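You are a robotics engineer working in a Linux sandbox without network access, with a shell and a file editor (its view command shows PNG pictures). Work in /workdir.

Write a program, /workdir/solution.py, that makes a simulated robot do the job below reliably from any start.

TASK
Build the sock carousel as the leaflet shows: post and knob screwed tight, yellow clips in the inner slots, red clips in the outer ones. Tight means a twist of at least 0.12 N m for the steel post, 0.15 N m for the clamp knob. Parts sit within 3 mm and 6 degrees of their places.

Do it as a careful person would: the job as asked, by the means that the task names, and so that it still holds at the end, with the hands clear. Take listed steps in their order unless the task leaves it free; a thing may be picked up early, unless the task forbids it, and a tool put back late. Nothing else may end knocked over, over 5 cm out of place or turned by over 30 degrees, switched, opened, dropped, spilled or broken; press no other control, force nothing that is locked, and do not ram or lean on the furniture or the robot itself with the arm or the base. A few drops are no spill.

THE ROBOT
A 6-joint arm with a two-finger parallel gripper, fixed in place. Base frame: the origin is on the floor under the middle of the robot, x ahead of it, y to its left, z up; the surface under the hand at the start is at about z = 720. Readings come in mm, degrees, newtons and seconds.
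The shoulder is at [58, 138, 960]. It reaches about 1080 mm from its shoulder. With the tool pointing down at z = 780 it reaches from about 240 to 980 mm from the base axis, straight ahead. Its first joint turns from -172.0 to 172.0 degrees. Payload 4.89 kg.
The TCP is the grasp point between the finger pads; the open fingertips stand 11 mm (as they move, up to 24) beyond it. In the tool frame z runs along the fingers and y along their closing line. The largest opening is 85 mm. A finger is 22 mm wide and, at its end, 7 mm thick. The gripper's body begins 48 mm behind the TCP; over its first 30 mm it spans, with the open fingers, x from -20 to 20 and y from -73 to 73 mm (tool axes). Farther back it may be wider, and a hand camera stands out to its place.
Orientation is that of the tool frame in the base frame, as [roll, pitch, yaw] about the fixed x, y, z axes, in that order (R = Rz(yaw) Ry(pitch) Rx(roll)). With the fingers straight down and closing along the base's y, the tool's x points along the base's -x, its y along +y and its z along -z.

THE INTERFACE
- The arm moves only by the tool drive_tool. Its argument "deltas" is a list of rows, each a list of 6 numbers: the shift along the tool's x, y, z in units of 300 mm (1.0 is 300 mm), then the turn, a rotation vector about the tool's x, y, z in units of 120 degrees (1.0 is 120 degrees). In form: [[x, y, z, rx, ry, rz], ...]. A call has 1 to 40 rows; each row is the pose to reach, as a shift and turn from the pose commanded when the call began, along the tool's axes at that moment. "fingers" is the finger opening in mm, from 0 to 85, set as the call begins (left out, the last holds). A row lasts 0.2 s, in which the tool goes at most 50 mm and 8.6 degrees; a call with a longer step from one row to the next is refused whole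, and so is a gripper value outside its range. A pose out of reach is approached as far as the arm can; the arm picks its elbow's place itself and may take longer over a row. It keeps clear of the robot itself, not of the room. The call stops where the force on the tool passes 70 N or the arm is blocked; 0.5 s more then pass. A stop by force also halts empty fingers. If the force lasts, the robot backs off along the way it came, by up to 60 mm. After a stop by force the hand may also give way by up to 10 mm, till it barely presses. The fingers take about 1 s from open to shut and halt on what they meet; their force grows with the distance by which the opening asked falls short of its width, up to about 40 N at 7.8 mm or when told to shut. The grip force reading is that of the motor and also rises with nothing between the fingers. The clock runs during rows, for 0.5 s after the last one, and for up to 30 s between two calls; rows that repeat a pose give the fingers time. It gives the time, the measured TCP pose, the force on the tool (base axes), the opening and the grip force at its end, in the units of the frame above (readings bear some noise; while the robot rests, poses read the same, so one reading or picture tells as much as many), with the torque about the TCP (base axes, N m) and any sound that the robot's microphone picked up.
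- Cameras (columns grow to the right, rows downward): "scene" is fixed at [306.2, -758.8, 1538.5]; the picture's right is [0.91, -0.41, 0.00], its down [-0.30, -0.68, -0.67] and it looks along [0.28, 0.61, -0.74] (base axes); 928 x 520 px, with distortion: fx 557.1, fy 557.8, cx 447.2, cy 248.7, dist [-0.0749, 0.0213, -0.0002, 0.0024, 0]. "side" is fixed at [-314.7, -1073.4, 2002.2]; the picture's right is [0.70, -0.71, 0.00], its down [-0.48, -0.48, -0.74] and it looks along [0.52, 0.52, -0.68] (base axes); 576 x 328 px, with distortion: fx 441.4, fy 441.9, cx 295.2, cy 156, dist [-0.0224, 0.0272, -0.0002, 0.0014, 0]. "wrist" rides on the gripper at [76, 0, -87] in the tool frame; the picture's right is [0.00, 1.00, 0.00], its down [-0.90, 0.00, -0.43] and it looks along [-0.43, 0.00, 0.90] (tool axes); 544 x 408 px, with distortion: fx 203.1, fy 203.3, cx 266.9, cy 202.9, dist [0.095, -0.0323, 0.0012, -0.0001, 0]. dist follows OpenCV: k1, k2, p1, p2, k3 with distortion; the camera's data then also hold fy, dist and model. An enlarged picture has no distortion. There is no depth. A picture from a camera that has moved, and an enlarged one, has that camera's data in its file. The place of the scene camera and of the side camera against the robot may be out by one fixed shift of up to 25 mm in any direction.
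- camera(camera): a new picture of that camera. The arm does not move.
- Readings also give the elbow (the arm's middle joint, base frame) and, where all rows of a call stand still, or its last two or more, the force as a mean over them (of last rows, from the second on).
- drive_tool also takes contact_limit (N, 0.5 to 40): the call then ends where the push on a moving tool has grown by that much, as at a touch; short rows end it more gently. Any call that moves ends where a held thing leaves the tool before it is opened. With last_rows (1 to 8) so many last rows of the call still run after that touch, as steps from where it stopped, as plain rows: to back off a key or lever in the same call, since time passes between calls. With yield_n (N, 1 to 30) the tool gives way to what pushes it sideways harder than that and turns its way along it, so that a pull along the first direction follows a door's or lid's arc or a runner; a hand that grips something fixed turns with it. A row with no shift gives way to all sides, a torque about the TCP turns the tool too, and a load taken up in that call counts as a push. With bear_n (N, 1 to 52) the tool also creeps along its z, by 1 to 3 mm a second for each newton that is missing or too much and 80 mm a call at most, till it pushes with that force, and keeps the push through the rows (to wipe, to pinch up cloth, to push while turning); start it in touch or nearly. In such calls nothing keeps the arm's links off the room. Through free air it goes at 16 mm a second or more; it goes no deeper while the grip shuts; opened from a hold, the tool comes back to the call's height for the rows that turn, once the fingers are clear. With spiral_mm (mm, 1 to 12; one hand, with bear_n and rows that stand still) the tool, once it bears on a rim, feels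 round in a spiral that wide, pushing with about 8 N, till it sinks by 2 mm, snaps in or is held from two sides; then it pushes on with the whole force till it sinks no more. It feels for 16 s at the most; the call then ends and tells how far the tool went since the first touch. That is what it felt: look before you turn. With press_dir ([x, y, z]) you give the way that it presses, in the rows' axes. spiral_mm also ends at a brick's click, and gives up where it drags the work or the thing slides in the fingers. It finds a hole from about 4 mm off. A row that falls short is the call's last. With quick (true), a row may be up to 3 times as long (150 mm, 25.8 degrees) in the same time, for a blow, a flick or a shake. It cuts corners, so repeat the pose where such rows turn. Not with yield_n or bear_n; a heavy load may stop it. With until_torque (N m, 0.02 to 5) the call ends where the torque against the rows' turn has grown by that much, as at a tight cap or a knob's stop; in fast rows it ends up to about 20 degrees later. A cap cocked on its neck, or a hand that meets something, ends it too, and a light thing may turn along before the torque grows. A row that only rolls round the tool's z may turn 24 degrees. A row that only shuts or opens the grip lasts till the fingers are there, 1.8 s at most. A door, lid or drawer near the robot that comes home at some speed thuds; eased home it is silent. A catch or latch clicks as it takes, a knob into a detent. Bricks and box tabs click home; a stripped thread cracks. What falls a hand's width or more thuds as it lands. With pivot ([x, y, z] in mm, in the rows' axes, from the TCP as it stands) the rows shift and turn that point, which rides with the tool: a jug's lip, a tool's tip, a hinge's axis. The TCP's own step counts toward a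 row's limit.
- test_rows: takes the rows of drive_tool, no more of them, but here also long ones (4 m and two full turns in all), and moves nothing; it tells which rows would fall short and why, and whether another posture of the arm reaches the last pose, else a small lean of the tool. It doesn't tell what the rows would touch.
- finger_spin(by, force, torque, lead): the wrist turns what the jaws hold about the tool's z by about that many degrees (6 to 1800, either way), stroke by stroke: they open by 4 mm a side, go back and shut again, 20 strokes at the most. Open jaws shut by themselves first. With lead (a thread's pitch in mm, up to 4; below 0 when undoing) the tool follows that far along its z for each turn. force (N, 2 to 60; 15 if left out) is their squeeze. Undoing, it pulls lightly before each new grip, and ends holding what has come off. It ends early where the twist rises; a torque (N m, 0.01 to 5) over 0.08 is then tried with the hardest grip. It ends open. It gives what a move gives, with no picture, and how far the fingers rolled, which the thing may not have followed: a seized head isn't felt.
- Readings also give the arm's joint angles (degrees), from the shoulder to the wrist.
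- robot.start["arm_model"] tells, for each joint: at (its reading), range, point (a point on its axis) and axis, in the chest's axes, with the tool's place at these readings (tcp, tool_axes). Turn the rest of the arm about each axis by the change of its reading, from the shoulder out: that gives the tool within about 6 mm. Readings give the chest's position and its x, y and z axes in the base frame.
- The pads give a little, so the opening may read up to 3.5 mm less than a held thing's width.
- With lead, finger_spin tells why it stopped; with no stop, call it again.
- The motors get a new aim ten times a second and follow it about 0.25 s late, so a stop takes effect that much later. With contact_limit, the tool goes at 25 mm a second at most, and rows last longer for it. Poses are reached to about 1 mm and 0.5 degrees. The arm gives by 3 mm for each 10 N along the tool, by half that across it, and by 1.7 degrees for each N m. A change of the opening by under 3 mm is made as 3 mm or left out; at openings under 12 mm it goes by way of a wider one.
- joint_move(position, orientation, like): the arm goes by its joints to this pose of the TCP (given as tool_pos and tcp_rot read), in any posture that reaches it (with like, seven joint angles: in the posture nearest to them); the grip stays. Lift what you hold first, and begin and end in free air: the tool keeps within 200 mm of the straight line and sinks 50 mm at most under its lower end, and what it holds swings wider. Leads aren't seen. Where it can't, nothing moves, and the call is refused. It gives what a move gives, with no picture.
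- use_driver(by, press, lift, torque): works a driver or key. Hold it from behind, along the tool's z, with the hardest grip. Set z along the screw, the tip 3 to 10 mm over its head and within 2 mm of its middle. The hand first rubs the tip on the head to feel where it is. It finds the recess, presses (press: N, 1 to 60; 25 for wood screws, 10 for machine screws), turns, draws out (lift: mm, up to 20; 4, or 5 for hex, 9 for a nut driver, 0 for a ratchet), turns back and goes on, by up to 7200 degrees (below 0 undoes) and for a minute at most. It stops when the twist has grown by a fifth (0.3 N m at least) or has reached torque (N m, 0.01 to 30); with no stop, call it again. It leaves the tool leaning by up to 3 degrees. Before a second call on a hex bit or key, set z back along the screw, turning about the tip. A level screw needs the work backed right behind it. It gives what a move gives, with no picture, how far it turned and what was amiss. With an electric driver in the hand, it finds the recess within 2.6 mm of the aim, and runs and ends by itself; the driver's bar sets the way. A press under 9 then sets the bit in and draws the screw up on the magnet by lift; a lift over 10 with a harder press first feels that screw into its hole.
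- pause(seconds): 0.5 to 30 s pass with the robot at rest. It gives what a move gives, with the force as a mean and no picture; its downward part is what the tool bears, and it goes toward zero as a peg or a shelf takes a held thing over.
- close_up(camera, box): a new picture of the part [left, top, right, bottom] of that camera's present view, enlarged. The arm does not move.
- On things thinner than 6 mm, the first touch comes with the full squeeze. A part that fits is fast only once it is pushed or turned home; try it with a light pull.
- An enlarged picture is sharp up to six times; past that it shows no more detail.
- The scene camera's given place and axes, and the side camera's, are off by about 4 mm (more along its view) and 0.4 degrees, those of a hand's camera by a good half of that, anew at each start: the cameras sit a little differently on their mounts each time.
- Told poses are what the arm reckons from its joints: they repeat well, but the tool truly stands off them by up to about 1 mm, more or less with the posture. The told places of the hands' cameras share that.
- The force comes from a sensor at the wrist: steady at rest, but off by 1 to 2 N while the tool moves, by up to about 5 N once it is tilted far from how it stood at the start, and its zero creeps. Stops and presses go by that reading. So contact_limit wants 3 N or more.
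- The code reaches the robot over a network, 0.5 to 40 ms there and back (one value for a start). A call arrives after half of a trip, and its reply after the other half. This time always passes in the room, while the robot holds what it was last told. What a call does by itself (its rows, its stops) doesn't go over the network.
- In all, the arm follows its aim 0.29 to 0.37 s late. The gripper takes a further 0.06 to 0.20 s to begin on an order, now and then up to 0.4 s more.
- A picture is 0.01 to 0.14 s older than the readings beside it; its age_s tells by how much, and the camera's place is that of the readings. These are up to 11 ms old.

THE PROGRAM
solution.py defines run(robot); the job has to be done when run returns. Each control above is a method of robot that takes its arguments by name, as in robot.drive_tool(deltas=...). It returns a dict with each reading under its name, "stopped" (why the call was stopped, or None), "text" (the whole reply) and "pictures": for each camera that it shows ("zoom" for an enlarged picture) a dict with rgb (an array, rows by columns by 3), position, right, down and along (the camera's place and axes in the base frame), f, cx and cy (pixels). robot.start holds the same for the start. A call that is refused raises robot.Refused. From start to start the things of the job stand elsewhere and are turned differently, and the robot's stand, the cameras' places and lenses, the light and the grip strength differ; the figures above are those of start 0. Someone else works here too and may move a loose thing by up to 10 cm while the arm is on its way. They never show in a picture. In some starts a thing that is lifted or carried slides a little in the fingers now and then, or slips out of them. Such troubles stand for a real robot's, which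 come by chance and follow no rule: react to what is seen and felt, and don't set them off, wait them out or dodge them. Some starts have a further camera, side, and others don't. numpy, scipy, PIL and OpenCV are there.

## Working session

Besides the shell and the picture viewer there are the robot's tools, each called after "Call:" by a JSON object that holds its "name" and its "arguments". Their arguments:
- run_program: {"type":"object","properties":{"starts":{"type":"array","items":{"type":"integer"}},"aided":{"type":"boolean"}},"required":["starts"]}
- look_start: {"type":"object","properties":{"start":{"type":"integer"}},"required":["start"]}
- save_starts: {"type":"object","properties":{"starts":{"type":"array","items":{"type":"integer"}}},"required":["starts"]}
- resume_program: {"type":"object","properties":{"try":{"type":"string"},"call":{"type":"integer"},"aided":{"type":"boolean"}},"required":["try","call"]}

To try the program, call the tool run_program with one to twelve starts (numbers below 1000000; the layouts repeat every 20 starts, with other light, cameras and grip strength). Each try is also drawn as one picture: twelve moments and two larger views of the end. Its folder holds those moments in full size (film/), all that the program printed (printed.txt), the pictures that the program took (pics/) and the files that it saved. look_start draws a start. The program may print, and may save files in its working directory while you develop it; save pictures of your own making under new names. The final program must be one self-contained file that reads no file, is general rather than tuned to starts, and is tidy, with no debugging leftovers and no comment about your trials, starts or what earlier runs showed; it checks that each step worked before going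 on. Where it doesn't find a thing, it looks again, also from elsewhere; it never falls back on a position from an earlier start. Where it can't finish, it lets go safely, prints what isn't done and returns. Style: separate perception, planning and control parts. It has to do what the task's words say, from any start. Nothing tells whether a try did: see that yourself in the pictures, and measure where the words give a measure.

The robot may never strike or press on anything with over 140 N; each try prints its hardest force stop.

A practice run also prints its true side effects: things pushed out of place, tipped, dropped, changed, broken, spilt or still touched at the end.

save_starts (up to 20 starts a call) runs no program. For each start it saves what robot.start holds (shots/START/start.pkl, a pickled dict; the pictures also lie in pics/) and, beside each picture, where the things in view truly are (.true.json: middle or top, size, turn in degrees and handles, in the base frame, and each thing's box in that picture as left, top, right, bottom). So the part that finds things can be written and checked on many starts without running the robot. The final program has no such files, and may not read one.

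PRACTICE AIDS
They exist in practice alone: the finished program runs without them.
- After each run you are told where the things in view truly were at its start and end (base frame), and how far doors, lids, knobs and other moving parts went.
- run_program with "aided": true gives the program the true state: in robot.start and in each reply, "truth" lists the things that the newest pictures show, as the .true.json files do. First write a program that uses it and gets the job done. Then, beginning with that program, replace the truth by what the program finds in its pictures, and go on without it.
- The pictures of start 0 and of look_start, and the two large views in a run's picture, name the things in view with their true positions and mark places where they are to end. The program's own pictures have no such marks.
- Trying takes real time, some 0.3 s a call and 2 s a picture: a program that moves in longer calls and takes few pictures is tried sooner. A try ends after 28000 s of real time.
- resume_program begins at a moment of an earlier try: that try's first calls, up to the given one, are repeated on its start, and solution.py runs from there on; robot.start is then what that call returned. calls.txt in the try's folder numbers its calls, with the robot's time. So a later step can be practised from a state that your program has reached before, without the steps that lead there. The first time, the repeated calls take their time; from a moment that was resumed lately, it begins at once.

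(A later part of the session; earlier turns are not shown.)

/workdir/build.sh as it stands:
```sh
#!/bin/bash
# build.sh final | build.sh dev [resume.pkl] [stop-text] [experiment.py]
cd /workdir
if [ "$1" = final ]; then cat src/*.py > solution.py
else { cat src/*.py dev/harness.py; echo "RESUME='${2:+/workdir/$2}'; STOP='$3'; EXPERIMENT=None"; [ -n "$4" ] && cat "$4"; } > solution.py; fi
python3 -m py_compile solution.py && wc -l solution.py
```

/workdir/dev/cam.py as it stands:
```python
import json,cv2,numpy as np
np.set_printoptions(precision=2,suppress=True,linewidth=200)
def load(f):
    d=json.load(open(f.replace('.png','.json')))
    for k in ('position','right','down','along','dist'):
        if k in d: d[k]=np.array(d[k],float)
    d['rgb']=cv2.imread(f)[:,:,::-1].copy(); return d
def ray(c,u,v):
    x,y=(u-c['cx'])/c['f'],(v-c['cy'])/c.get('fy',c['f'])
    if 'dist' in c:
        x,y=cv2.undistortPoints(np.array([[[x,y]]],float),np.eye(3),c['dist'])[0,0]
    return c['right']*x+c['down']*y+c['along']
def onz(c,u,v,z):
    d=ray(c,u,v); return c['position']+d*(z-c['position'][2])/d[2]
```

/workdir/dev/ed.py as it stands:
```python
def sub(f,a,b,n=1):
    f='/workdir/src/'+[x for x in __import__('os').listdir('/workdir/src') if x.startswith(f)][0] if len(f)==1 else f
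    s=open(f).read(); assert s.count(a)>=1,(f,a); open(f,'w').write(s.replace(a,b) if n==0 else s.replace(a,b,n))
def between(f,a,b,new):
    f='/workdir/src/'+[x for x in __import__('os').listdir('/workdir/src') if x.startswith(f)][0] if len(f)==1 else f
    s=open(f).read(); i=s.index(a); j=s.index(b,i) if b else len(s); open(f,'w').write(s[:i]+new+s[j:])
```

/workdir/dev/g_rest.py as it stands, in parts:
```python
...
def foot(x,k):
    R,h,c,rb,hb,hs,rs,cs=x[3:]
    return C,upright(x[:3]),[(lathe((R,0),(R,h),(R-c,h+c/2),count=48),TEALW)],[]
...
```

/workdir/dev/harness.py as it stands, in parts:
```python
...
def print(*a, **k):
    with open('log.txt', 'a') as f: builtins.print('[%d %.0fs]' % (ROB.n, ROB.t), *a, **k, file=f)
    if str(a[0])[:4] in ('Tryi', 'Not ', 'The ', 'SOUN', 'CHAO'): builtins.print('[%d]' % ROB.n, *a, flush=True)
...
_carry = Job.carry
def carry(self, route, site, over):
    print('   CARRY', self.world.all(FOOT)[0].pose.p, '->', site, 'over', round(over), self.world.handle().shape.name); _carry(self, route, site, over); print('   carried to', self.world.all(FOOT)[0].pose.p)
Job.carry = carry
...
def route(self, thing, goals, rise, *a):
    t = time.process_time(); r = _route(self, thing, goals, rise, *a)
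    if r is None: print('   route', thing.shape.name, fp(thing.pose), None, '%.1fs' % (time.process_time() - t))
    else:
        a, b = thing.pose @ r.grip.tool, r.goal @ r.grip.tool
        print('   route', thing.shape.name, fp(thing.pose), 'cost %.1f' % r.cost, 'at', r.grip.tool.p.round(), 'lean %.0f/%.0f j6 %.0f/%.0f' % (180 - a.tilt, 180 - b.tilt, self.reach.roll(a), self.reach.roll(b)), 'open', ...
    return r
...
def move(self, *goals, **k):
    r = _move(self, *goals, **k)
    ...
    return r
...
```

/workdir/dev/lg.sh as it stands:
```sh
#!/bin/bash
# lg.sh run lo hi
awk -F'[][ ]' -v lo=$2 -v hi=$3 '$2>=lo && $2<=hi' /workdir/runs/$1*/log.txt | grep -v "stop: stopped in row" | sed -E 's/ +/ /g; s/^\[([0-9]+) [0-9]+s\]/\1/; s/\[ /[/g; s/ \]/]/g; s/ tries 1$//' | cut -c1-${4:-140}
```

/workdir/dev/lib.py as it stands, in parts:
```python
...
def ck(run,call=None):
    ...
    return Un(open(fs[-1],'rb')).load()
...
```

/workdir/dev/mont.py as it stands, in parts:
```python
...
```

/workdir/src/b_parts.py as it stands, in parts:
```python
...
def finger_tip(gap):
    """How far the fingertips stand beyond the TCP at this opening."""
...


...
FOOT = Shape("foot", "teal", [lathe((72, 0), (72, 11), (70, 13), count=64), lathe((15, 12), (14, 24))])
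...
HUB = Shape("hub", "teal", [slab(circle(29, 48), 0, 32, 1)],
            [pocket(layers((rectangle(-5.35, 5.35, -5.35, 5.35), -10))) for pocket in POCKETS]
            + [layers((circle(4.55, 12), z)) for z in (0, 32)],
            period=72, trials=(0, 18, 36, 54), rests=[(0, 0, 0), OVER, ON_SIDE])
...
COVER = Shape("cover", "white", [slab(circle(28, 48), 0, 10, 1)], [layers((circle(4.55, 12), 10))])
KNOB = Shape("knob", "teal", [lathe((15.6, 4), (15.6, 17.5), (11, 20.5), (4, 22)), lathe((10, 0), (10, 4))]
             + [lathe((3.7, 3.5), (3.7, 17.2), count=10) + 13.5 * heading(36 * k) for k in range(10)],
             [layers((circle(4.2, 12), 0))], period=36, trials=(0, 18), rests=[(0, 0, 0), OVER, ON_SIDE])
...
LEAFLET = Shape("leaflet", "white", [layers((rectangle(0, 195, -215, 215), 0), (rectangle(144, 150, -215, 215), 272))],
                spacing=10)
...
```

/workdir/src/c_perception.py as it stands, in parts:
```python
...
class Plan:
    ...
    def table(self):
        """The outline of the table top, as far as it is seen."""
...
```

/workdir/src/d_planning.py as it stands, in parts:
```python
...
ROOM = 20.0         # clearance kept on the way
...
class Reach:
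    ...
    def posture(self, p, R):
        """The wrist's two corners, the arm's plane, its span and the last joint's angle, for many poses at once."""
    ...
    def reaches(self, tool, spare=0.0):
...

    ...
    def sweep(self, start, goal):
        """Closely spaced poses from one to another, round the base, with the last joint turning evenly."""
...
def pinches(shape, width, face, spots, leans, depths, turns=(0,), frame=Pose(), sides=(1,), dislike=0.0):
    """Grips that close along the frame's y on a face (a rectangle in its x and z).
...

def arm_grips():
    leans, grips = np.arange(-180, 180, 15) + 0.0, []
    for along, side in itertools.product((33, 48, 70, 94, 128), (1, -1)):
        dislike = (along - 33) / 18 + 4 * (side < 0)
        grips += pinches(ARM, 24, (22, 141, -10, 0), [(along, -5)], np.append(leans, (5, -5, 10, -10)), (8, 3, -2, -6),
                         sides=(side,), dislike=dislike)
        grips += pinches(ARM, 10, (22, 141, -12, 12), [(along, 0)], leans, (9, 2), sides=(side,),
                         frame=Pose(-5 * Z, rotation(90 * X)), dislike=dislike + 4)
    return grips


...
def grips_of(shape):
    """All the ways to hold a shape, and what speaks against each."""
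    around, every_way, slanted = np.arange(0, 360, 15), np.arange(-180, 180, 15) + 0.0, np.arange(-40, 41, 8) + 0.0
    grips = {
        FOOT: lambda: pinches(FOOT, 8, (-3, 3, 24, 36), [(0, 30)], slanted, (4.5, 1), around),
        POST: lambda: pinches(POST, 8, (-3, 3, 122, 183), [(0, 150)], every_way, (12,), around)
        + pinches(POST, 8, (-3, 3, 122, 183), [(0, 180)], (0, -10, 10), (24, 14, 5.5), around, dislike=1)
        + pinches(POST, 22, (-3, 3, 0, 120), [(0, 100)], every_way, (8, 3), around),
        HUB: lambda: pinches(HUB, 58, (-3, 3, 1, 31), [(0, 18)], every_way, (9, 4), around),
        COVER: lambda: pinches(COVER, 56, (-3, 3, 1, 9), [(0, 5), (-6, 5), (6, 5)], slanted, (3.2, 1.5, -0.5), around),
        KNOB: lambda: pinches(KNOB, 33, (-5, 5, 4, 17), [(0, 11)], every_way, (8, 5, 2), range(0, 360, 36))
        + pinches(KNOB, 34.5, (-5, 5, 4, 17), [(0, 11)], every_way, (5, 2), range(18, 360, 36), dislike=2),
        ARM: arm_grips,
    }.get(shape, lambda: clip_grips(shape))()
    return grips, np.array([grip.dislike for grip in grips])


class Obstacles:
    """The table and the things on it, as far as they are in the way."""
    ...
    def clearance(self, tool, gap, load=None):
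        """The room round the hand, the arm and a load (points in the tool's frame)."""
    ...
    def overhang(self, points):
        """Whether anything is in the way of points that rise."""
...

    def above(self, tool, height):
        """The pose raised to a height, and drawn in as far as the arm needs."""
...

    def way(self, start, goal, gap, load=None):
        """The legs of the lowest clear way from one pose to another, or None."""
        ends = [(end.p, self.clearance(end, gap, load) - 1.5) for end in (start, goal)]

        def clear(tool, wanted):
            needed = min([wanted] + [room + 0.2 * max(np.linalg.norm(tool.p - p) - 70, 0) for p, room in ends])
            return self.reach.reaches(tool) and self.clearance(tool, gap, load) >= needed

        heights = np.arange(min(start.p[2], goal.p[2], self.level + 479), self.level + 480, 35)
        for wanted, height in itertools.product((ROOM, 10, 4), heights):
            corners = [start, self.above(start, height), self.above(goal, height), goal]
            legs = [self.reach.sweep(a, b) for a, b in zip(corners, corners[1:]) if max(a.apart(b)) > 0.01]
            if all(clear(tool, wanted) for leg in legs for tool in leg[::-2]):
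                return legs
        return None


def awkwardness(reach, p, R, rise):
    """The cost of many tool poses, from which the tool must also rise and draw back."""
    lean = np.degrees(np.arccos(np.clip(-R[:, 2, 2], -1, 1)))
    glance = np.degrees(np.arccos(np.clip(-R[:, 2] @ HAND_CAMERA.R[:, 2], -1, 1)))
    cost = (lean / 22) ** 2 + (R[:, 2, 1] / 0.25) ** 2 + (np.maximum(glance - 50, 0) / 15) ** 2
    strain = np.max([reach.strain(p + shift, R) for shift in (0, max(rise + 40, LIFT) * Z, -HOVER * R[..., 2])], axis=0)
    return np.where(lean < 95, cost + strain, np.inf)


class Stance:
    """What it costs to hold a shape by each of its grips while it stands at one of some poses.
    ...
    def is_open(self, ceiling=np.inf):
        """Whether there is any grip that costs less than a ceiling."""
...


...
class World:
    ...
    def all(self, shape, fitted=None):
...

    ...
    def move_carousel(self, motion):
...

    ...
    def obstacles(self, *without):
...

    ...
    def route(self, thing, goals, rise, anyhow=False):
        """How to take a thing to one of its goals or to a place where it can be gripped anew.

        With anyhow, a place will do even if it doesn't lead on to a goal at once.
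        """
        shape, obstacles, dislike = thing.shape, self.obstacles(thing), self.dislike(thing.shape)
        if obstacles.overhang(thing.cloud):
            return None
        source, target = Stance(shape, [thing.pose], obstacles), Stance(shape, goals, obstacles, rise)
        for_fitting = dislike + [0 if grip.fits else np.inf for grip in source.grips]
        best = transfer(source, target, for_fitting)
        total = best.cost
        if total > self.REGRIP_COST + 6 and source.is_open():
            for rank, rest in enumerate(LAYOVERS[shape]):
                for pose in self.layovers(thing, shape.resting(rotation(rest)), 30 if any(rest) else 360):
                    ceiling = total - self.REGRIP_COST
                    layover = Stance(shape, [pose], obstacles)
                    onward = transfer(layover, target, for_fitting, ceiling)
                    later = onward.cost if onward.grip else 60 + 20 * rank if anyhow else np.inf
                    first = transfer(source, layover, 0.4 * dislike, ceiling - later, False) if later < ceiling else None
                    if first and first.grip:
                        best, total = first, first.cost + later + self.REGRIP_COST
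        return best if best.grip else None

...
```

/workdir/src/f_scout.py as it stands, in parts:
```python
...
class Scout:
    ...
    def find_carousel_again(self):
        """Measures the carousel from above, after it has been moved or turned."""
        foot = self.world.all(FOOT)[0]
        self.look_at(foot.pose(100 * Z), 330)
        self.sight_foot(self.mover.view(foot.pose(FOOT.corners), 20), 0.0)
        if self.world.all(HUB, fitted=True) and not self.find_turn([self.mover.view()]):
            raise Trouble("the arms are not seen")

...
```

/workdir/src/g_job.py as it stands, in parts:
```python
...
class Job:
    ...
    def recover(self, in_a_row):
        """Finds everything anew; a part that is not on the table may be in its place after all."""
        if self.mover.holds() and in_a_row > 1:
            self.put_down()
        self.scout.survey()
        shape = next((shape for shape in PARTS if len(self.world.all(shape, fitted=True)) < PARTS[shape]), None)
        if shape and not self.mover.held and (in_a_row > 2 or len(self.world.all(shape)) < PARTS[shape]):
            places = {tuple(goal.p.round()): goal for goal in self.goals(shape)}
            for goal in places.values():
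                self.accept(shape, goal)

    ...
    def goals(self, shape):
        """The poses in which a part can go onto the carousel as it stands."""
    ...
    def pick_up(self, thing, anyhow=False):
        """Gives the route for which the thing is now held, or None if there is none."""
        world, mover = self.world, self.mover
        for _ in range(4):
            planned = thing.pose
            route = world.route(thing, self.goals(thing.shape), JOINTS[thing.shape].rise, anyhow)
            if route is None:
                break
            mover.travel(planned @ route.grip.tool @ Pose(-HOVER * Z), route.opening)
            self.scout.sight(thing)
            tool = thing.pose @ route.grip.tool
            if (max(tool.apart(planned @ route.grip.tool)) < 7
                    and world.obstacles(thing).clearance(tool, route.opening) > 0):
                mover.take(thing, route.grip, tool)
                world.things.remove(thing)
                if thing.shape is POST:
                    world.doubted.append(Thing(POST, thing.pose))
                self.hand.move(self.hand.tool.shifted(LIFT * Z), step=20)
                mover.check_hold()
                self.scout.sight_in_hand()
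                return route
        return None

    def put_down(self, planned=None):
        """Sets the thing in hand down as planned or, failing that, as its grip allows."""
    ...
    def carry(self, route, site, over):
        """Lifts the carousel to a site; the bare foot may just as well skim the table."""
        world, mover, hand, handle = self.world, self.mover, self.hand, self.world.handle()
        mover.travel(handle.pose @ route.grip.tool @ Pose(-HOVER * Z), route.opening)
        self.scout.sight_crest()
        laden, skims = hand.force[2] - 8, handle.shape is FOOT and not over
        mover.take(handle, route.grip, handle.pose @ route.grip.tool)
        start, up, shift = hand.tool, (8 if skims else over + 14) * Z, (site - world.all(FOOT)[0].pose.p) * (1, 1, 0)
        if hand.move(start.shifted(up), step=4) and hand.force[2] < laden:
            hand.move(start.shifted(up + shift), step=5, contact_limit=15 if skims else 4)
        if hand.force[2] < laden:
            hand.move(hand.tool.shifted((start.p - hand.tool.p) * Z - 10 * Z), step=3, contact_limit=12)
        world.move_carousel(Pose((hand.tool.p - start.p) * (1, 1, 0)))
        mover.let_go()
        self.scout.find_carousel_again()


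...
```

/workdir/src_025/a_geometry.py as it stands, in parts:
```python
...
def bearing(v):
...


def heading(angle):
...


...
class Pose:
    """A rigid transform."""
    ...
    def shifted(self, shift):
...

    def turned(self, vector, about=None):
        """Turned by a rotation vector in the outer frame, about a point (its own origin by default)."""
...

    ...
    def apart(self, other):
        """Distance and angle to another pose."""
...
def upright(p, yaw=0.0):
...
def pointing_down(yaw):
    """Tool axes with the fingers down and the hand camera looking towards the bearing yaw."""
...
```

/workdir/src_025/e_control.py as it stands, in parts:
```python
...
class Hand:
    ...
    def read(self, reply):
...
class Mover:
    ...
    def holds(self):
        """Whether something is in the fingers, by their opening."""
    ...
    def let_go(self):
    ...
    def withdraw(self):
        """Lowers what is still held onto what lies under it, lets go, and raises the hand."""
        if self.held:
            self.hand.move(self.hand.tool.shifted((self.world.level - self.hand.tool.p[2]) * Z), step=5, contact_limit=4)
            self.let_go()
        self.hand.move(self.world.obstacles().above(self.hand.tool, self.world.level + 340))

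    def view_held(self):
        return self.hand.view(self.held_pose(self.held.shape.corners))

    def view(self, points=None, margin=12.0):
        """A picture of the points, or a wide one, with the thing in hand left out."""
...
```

```bash
cd /workdir && cp -r src src_026 && cat > /tmp/e1.py <<'EOF'
exec(open('/workdir/dev/ed.py').read())
between('d','    def way(self, start, goal, gap, load=None):','def awkwardness','''    def ascents(self, tool):
        """Ways to get high up from a tight place: a step up, one to the side, and the rest, leaning out if need be."""
        across = heading(bearing(tool.p - self.reach.base) - 90)
        sideways = [0 * X] + [far * heading(turn) for far in (45, 100, 170) for turn in range(0, 360, 45)]
        for aside, up, lean in itertools.product(sideways, (0, 35, 75), (0, 15, 30)):
            raised = tool.shifted(up * Z)
            beside = raised.shifted(aside)
            yield [tool, raised, beside, self.above(beside.turned(lean * across), self.level + 380)]

    def way(self, start, goal, gap, load=None):
        """The legs of the lowest clear way from one pose to another, or of a high one; None if there is none."""
        ends = [(end.p, self.clearance(end, gap, load) - 1.5) for end in (start, goal)]

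        def legs(corners):
            return [self.reach.sweep(a, b) for a, b in zip(corners, corners[1:]) if max(a.apart(b)) > 0.01]

        def is_clear(tool, wanted):
            needed = min([wanted] + [room + 0.2 * max(np.linalg.norm(tool.p - p) - 70, 0) for p, room in ends])
            return self.reach.reaches(tool) and self.clearance(tool, gap, load) >= needed

        def first_clear(ways, wanted):
            return next((corners for corners in ways
                         if all(is_clear(tool, wanted) for leg in legs(corners) for tool in leg[::-2])), None)

        heights = np.arange(min(start.p[2], goal.p[2], self.level + 479), self.level + 480, 35)
        for wanted in (ROOM, 10, 4):
            plain = ([start, self.above(start, height), self.above(goal, height), goal] for height in heights)
            if corners := first_clear(plain, wanted):
                return legs(corners)
        for wanted in (10, 4):
            up, down = (first_clear(self.ascents(end), wanted) for end in (start, goal))
            if up and down and first_clear([[up[-1], down[-1]]], wanted):
                return legs(up + down[::-1])
        return None


''')
sub('d','''        With anyhow, a place will do even if it doesn't lead on to a goal at once.
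''','''        With anyhow, it may be drawn out from under something, and a place need not lead on to a goal at once.
''')
sub('d','''        if obstacles.overhang(thing.cloud):
            return None
        source''','''        if obstacles.overhang(thing.cloud) and not anyhow:
            return None
        source''')
sub('d','''def arm_grips():''','''def cover_grips(turns):
    """Grips across the cover; for a long reach, slanted ones that take it with a corner of the pads."""
    face = (-3, 3, 1, 9)
    grips = pinches(COVER, 56, face, [(0, 5), (-6, 5), (6, 5)], np.arange(-40, 41, 8), (3.2, 1.5, -0.5), turns)
    for lean in range(26, 51, 8):
        cos, sin, _ = heading(lean)
        grips += pinches(COVER, 56, face, [(1 - 11 * cos, 1.6 + 11 * sin)], [-lean], [0], turns, sides=(1, -1), dislike=3)
    return grips


def arm_grips():''')
sub('d','''        COVER: lambda: pinches(COVER, 56, (-3, 3, 1, 9), [(0, 5), (-6, 5), (6, 5)], slanted, (3.2, 1.5, -0.5), around),
''','''        COVER: lambda: cover_grips(around),
''')
sub('e','''            self.let_go()
        self.hand.move(self.world.obstacles().above(self.hand.tool, self.world.level + 340))
''','''            self.let_go()
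        self.rise()

    def rise(self):
        """Feels its way up."""
        self.hand.move(self.world.obstacles().above(self.hand.tool, self.world.level + 340), step=5, contact_limit=8)
''')
sub('g','''        if self.mover.holds() and in_a_row > 1:
            self.put_down()
''','''        if in_a_row > 2:
            self.mover.rise()
        if self.mover.holds() and in_a_row > 1:
            self.put_down()
''')
sub('g','''        foot = self.world.all(FOOT)[0]
        loose = sorted(self.world.all(shape, fitted=False), key=lambda thing: np.linalg.norm(thing.middle - foot.middle))
''','''        foot = self.world.all(FOOT)[0]
        loose = sorted(self.world.all(shape, fitted=False),
                       key=lambda thing: np.linalg.norm(thing.marks - foot.middle, axis=1).min())
''')
sub('g','''            if route is None:
                break
            self.carry(route, site, over)
''','''            if route is None or not self.carry(route, site, over):
                break
''')
sub('g','''        """Lifts the carousel to a site; the bare foot may just as well skim the table."""''','''        """Lifts the carousel to a site, or lets the bare foot skim the table; tells whether it came along at all."""''')
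sub('g','''        world.move_carousel(Pose((hand.tool.p - start.p) * (1, 1, 0)))
        mover.let_go()
        self.scout.find_carousel_again()
''','''        moved = (hand.tool.p - start.p) * (1, 1, 0)
        world.move_carousel(Pose(moved))
        mover.let_go()
        self.scout.find_carousel_again()
        return np.linalg.norm(moved) > 5
''')
sub('/workdir/dev/harness.py',"_carry(self, route, site, over); print('   carried to', self.world.all(FOOT)[0].pose.p)","r = _carry(self, route, site, over); print('   carried to', self.world.all(FOOT)[0].pose.p); return r")
EOF
python3 /tmp/e1.py && cat > /tmp/t4.py <<'EOF'
exec(open('/workdir/dev/lib.py').read())
job=ck('026_start81',344); w=job.world; m=job.mover; ob=w.obstacles(); t=job.hand.tool
goal=Pose(570*heading(28)+(w.level+370)*Z,pointing_down(28))
t0=time.time(); legs=ob.way(t,goal,26,m.load); print(time.time()-t0)
print(t.p, 180-t.tilt, w.all(FOOT)[0].pose.p)
for leg in legs: print(leg[-1].p,180-leg[-1].tilt,min(ob.clearance(p,26,m.load) for p in leg))
job=ck('026_start85',208); w=job.world; th=w.all(COVER,False)[0]
print(len(grips_of(COVER)[0]), sorted(set(grips_of(COVER)[1].round(1))))
r=w.route(th,job.goals(COVER),22); print(r and (r.cost,r.final,r.grip.tool.p,180-(th.pose@r.grip.tool).tilt,w.reach.posture((th.pose@r.grip.tool).p,(th.pose@r.grip.tool).R).span))
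EOF
python3 /tmp/t4.py; for s in 84 86 88 89; do echo == $s; n=$(grep -m1 "did not get hold" runs/026_start$s*/log.txt | sed -E 's/^\[([0-9]+).*/\1/'); dev/lg.sh 026_start$s $((n-8)) $((n+25)) 170| head -24; done
```

```text
0.5513103008270264
[ 843.7 -294.8  874.2] 10.599999999999966 [ 795.48 -165.53  718.39]
[ 834.34 -291.28 1098.67] 5.1879011494006875 21.70008448734417
[ 503.28  267.6  1098.67] 0.0 30.0
[ 503.28  267.6  1088.67] 0.0 30.0
1536 [np.float64(0.0), np.float64(0.1), np.float64(0.2), np.float64(0.3), np.float64(0.4), np.float64(0.5), np.float64(0.6), np.float64(0.7)]
None
== 84
211 fitted arm sup 0.99 n285 shift [-0.3 1.1 -4.7] turn [-2.3 -2.1 -0.2]
211 STEP fit the cover
211 route cover [539.8 494.9 719.1] yaw 89.9 tilt 0.1 cost 2.2 at [0. 0. 22.] lean 0/0 j6 5/-15 open 70 1.4s
213 loose cover sup 0.99 n232 shift [-0.2 0.4 -0.5] turn [0.2 -0.2 -0.]
214 move err [-0.53 -0.25 -0.51] F [0.7 0. -0.1] gap 70.3
217 Trying again, since the fingers did not get hold of the cover.
241 find_turn True -0.2
241 again cover [539.7 495.3 718.6] yaw 89.9 tilt 0.2 sup 0.00 n82
241 stock True {'knob': 1, 'yellow clip': 5, 'red clip': 5, 'cover': 1} 6.2s level 718.9
241 new cover [532.9 428.1 718.9] yaw 0.4 tilt 0.0
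241 route cover [532.9 428.1 718.9] yaw 0.4 tilt 0.0 cost 2.2 at [0. 0. 22.] lean 0/0 j6 -0/-15 open 70 1.4s
== 86
203 loose arm sup 0.96 n315 shift [-0.2 -0.1 0.4] turn [-0.2 -0.1 -0.2]
205 anyhow arm sup 0.96 n554 shift [0.2 -0.3 -0.6] turn [-0.2 -0.5 0.] tries 17
207 move err [-0.45 -0.03 0.11] F [1.6 -0.3 -0.1] gap 38.7
210 Trying again, since the fingers did not get hold of the arm.
234 find_turn True 0.4
234 again arm [755.5 292.8 755.8] yaw -76.1 tilt 1.8 sup 0.34 n316
234 stock True {'yellow clip': 5, 'red clip': 5, 'cover': 1, 'knob': 1, 'arm': 1} 7.2s level 719.4
234 new arm [751.4 360.8 755.2] yaw -76.3 tilt 10.4
234 route arm [751.4 360.8 755.2] yaw -76.3 tilt 10.4 cost 3.0 at [29. 0. 11.] lean 5/16 j6 93/147 open 38 0.0s
== 88
73 TIGHTEN 0.29 calls 5
75 STEP fit the hub
75 route hub [650.1 22.5 718.4] yaw 2.4 tilt 0.0 cost 0.3 at [0. 0. 29.] lean 0/0 j6 -13/-0 open 72 0.1s
77 loose hub sup 0.99 n465 shift [1.1 -0.1 -0.3] turn [0.2 0.4 -0.1]
78 move err [-0.4 0.29 19.87] F [-0.3 -0.1 2.4] gap 72.5
80 Trying again, since the fingers did not get hold of the hub.
104 again hub [651.1 22.4 718.2] yaw 2.4 tilt 0.4 sup 0.04 n241
104 stock True {'arm': 5, 'cover': 1, 'knob': 1, 'yellow clip': 5, 'red clip': 5, 'hub': 1} 7.3s level 718.2
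104 new hub [657.1 78.2 718.8] yaw 3.8 tilt 0.1
104 route hub [657.1 78.2 718.8] yaw 3.8 tilt 0.1 cost 0.4 at [0. 0. 29.] lean 0/0 j6 21/30 open 72 0.0s
== 89
50 stock True {'post': 1, 'hub': 1, 'arm': 5, 'cover': 1, 'knob': 1, 'yellow clip': 5, 'red clip': 5} 8.7s level 719.4
50 new arm [902.6 203.3 719.8] yaw 178.6 tilt 179.5
50 STEP fit the post
50 CARRY [764.45 -247.25 718.97] -> [750. -165. 719.41] over 0 foot
52 fitted foot sup 0.98 n169 shift [0.1 0.4 1.2] turn [-0. -0. -0.]
53 move err [0.24 -0.48 0.26] F [-0.9 0.6 -0.3] gap 22.4
56 Trying again, since the fingers did not get hold of the foot.
80 again arm [902.6 203.3 719.8] yaw 178.6 tilt 179.5 sup 0.49 n366
80 stock False {'post': 1, 'hub': 1, 'arm': 4, 'cover': 1, 'knob': 1, 'yellow clip': 5, 'red clip': 5} 6.8s level 719.4
```

```bash
cd /workdir && dev/lg.sh 026_start89 20 135 170 | head -50; cat > /tmp/t5.py <<'EOF'
exec(open('/workdir/dev/lib.py').read())
job=ck('026_start85',208); w=job.world; th=w.all(COVER,False)[0]; ob=w.obstacles(th); G,dis=grips_of(COVER)
for lean in range(26, 51, 8):
    cos, sin, _ = heading(lean)
    print(lean,len(pinches(COVER, 56, (-3,3,1,9), [(1 - 11 * cos, 1.6 + 11 * sin)], [-lean], [0], sides=(1, -1), dislike=3)), len(pinches(COVER, 56, (-3,3,1,9), [(1 - 11 * cos, 1.6 + 11 * sin)], [lean], [0], sides=(1, -1), dislike=3)))
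for g in G[::24]:
    tip=g.tool([[-11,0,finger_tip(56)],[11,0,finger_tip(56)]]); print(round(180-g.tool.tilt),tip[:,::2].round(1).tolist(),round(g.dislike,1))
EOF
python3 /tmp/t5.py
```

```text
24 stock False {'post': 1, 'hub': 1, 'arm': 4, 'cover': 1, 'knob': 1, 'yellow clip': 5, 'red clip': 5} 12.6s level 720.0
32 stock False {'post': 1, 'hub': 1, 'arm': 4, 'cover': 1, 'knob': 1, 'yellow clip': 5, 'red clip': 5} 12.3s level 719.4
32 stock False {'post': 1, 'hub': 1, 'arm': 4, 'cover': 1, 'knob': 1, 'yellow clip': 5, 'red clip': 5} 7.4s level 719.4
50 stock True {'post': 1, 'hub': 1, 'arm': 5, 'cover': 1, 'knob': 1, 'yellow clip': 5, 'red clip': 5} 8.7s level 719.4
50 new arm [902.6 203.3 719.8] yaw 178.6 tilt 179.5
50 STEP fit the post
50 CARRY [764.45 -247.25 718.97] -> [750. -165. 719.41] over 0 foot
52 fitted foot sup 0.98 n169 shift [0.1 0.4 1.2] turn [-0. -0. -0.]
53 move err [0.24 -0.48 0.26] F [-0.9 0.6 -0.3] gap 22.4
56 Trying again, since the fingers did not get hold of the foot.
80 again arm [902.6 203.3 719.8] yaw 178.6 tilt 179.5 sup 0.49 n366
80 stock False {'post': 1, 'hub': 1, 'arm': 4, 'cover': 1, 'knob': 1, 'yellow clip': 5, 'red clip': 5} 6.8s level 719.4
98 stock True {'post': 1, 'hub': 1, 'arm': 5, 'cover': 1, 'knob': 1, 'yellow clip': 5, 'red clip': 5} 8.9s level 719.4
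98 new arm [902.9 203.8 718.2] yaw 178.6 tilt 179.6
98 CARRY [839.15 -247.93 718.97] -> [750. -165. 719.41] over 0 foot
100 fitted foot sup 0.98 n170 shift [-0.3 0.2 1.4] turn [-0. -0. 0.]
101 move err [-0.08 -0.23 -0.24] F [-1.5 -0.1 -0.2] gap 22.0
104 move err [0.38 -0.57 4.7] F [-0.8 -0.1 -15.6] gap 7.3
105 move err [0. 0.3 9.9] F [-1.6 0.5 -14.7] gap 7.3
109 carried to [750.55 -165.58 718.97]
109 route post [769.3 -630.8 725.5] yaw 0.0 tilt 0.4 cost 3.4 at [-2. 2. 162.] lean 15/15 j6 -5/0 open 22 0.1s
111 loose post's top sup 0.95 n147 shift [0.9 -0.1 -0.1] turn [0.3 0.2 0.]
112 move err [0.22 0.96 0.85] F [-0.9 -0.3 -0.4] gap 23.1
113 GRIPFORCE 22.1
115 held post sup 0.92 n135 shift [0.5 0.5 -0.9] turn [-0.3 0.1 -0.1]
117 held post sup 0.87 n92 shift [0.5 -0.4 0.1] turn [0.1 -0.1 0.]
117 fitted foot sup 0.98 n123 shift [-0.2 0.2 0.5] turn [-0. -0. -0.]
119 move err [0.4 -0.26 7.25] F [-0.8 0.6 0.] gap 7.3
123 fitted post's top sup 0.94 n165 shift [0.4 0.1 -0.3] turn [0. 0.1 0.]
123 STEP screw the post tight
125 fitted post's top sup 0.65 n142 shift [-0.1 0.3 0.3] turn [0. 0.1 0.]
126 move err [0.4 0. -0.31] F [0.2 -0.4 0.2] gap 30.8
128 roll asked 324 off by -0.1 ran T [0.06 -0.01 0.01] F [-3.5 -2.1 0.4]
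132 roll asked 324 off by -0.1 ran T [-0.08 0.01 0.03] F [-2.9 -1.5 -0.4]
26 0 2
34 0 2
42 0 2
50 0 2
40 [[10.5, 9.6], [-6.4, -4.5]] 0.1
40 [[9.4, 10.9], [-7.5, -3.2]] 0.3
32 [[11.0, 8.1], [-7.6, -3.5]] 0.1
32 [[10.1, 9.6], [-8.5, -2.1]] 0.3
24 [[11.4, 6.6], [-8.7, -2.4]] 0.1
24 [[10.7, 8.1], [-9.4, -0.8]] 0.3
16 [[11.5, 5.0], [-9.7, -1.1]] 0.1
16 [[11.0, 6.6], [-10.2, 0.5]] 0.4
8 [[11.3, 3.4], [-10.4, 0.3]] 0.1
8 [[11.1, 5.0], [-10.7, 2.0]] 0.4
0 [[11.0, 1.8], [-11.0, 1.8]] 0.1
0 [[11.0, 3.5], [-11.0, 3.5]] 0.4
8 [[10.4, 0.3], [-11.3, 3.4]] 0.1
8 [[10.7, 2.0], [-11.1, 5.0]] 0.4
16 [[9.7, -1.1], [-11.5, 5.0]] 0.1
16 [[10.2, 0.5], [-11.0, 6.6]] 0.4
24 [[8.7, -2.4], [-11.4, 6.6]] 0.1
24 [[9.4, -0.8], [-10.7, 8.1]] 0.3
32 [[7.6, -3.5], [-11.0, 8.1]] 0.1
32 [[8.5, -2.1], [-10.1, 9.6]] 0.3
40 [[6.4, -4.5], [-10.5, 9.6]] 0.1
40 [[7.5, -3.2], [-9.4, 10.9]] 0.3
24 [[5.4, 6.6], [-14.7, -2.4]] 0.5
16 [[5.5, 5.0], [-15.7, -1.1]] 0.3
8 [[5.3, 3.4], [-16.4, 0.3]] 0.2
8 [[5.1, 5.0], [-16.7, 2.0]] 0.6
0 [[5.0, 1.8], [-17.0, 1.8]] 0.1
0 [[5.0, 3.5], [-17.0, 3.5]] 0.4
8 [[4.4, 0.3], [-17.3, 3.4]] 0.0
8 [[4.7, 2.0], [-17.1, 5.0]] 0.2
8 [[5.0, 4.0], [-16.8, 7.0]] 0.7
16 [[3.7, -1.1], [-17.5, 5.0]] 0.0
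16 [[4.2, 0.5], [-17.0, 6.6]] 0.1
16 [[4.7, 2.4], [-16.4, 8.5]] 0.4
24 [[2.7, -2.4], [-17.4, 6.6]] 0.0
24 [[3.4, -0.8], [-16.7, 8.1]] 0.0
24 [[4.3, 1.0], [-15.8, 9.9]] 0.2
32 [[1.6, -3.5], [-17.0, 8.1]] 0.0
32 [[2.5, -2.1], [-16.1, 9.6]] 0.0
32 [[3.6, -0.4], [-15.1, 11.3]] 0.1
40 [[0.4, -4.5], [-16.5, 9.6]] 0.0
40 [[1.5, -3.2], [-15.4, 10.9]] 0.0
40 [[2.7, -1.7], [-14.1, 12.5]] 0.0
40 [[16.5, 9.6], [-0.4, -4.5]] 0.0
40 [[15.4, 10.9], [-1.5, -3.2]] 0.0
40 [[14.1, 12.5], [-2.7, -1.7]] 0.0
32 [[17.0, 8.1], [-1.6, -3.5]] 0.0
32 [[16.1, 9.6], [-2.5, -2.1]] 0.0
32 [[15.1, 11.3], [-3.6, -0.4]] 0.1
24 [[17.4, 6.6], [-2.7, -2.4]] 0.0
24 [[16.7, 8.1], [-3.4, -0.8]] 0.0
24 [[15.8, 9.9], [-4.3, 1.0]] 0.2
16 [[17.5, 5.0], [-3.7, -1.1]] 0.0
16 [[17.0, 6.6], [-4.2, 0.5]] 0.1
16 [[16.4, 8.5], [-4.7, 2.4]] 0.4
8 [[17.3, 3.4], [-4.4, 0.3]] 0.0
8 [[17.1, 5.0], [-4.7, 2.0]] 0.2
8 [[16.8, 7.0], [-5.0, 4.0]] 0.7
0 [[17.0, 1.8], [-5.0, 1.8]] 0.1
0 [[17.0, 3.5], [-5.0, 3.5]] 0.4
8 [[16.4, 0.3], [-5.3, 3.4]] 0.2
8 [[16.7, 2.0], [-5.1, 5.0]] 0.6
16 [[15.7, -1.1], [-5.5, 5.0]] 0.3
24 [[14.7, -2.4], [-5.4, 6.6]] 0.5
```

```bash
cd /workdir && cat > /tmp/e2.py <<'EOF'
exec(open('/workdir/dev/ed.py').read())
sub('d','''[(1 - 11 * cos, 1.6 + 11 * sin)], [-lean], [0], turns, sides=(1, -1), dislike=3)''','''[(1 - 11 * cos, 1.6 + 11 * sin)], [lean], [0], turns, sides=(1, -1), dislike=3)''')
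EOF
python3 /tmp/e2.py; python3 /tmp/t4.py | tail -2; cat > /tmp/t6.py <<'EOF'
exec(open('/workdir/dev/lib.py').read())
# how far out each part can be fetched
job=ck('026_start85',208); w=job.world
print(w.table.reshape(-1,2).round().tolist())
base=w.reach.base
for shape in (COVER,KNOB,HUB,FOOT):
    out=[]
    for d in (960,1000,1030,1060,1090,1120):
        p=base*(1,1,0)+d*heading(-28)+w.level*Z
        ob=Obstacles([t for t in w.things if t.shape is LEAFLET and False],w.level,w.reach)
        st=Stance(shape,[upright(p)],ob)
        out.append(st.is_open())
    print(shape.name,out)
EOF
python3 /tmp/t6.py; grep -h "cover" runs/026_start85*/printed.txt | head; grep -h "route cover" runs/0*_start{5,45,85}*/log.txt runs/0*_start{5,45,85}/log.txt 2>/dev/null | sort -u | head
```

```text
1728 [np.float64(0.0), np.float64(0.1), np.float64(0.2), np.float64(0.3), np.float64(0.4), np.float64(0.5), np.float64(0.6), np.float64(0.7), np.float64(3.0)]
(np.float64(11.029326930184395), True, array([ 0.12,  0.03, 24.4 ]), 26.025924167236894, np.float64(806.5667013781584))
[[1278.0, -410.0], [1275.0, 375.0], [1268.0, 478.0], [1252.0, 492.0], [1215.0, 498.0], [545.0, 498.0], [530.0, 482.0], [528.0, 282.0], [528.0, -28.0], [530.0, -780.0], [545.0, -795.0], [558.0, -798.0], [798.0, -798.0], [1072.0, -795.0], [1088.0, -780.0], [1255.0, -588.0], [1278.0, -420.0]]
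cover [True, True, True, True, False, False]
knob [True, True, True, True, False, False]
hub [True, True, True, True, False, False]
foot [True, True, False, False, False, False]
[210] Trying again, since no cover can be picked up.
[236] Trying again, since no cover can be picked up.
[262] Trying again, since no cover can be picked up.
[293] Trying again, since no cover can be picked up.
[324] Trying again, since no cover can be picked up.
[355] Trying again, since no cover can be picked up.
[386] Trying again, since no cover can be picked up.
[387] Not done: fit the cover (1), fit the knob (1), screw the knob tight (1), fit the yellow clip (5), fit the red clip (5), check the carousel (1)
[168 371s]    route cover [ 985.4 -357.7  719.3] yaw -0.2 tilt 0.0 None 0.2s
[178 340s]    route cover [ 494.6 -570.   718.9] yaw -29.9 tilt 0.0 cost 2.3 at [ 0.  0. 22.] lean 0/0 j6 -4/15 open 70  2.8s
[190 362s]    route cover [630.2 344.6 719.2] yaw 59.7 tilt 0.2 cost 2.2 at [-4.  4. 22.] lean 0/0 j6 5/0 open 70  2.8s
[191 410s]    route cover [ 985.3 -357.9  719.3] yaw 0.8 tilt 0.1 cost 7.3 at [-2.  0. 24.] lean 24/24 j6 -31/16 open 70  0.1s
[20 47s]    route cover [ 810.8 -329.5  719.1] yaw -0.3 tilt 0.0 cost 1.0 at [ 5. -3. 23.] lean 0/0 j6 -3/0 open 70  0.9s
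[202 388s]    route cover [817.1  21.2 718.7] yaw 1.1 tilt 0.2 cost 4.2 at [-0. -0. 25.] lean 16/16 j6 116/0 open 70  1.3s
[208 391s]    route cover [ 986.6 -358.3  718.7] yaw 1.3 tilt 0.0 None 0.1s
[210 397s]    route cover [ 987.1 -358.3  718.4] yaw 1.3 tilt 0.5 None 0.1s
[212 403s]    route cover [ 502.8 -531.7  719.1] yaw -1.0 tilt 0.0 cost 1.8 at [-3.  5. 23.] lean 0/0 j6 -0/-15 open 70  3.1s
[217 411s]    route cover [ 711.2 -220.3  718.7] yaw -0.8 tilt 0.4 cost 2.3 at [ 6. -2. 22.] lean 0/0 j6 -14/30 open 70  2.8s
```

```bash
cd /workdir && ./build.sh dev
```

```text
2295 solution.py
```

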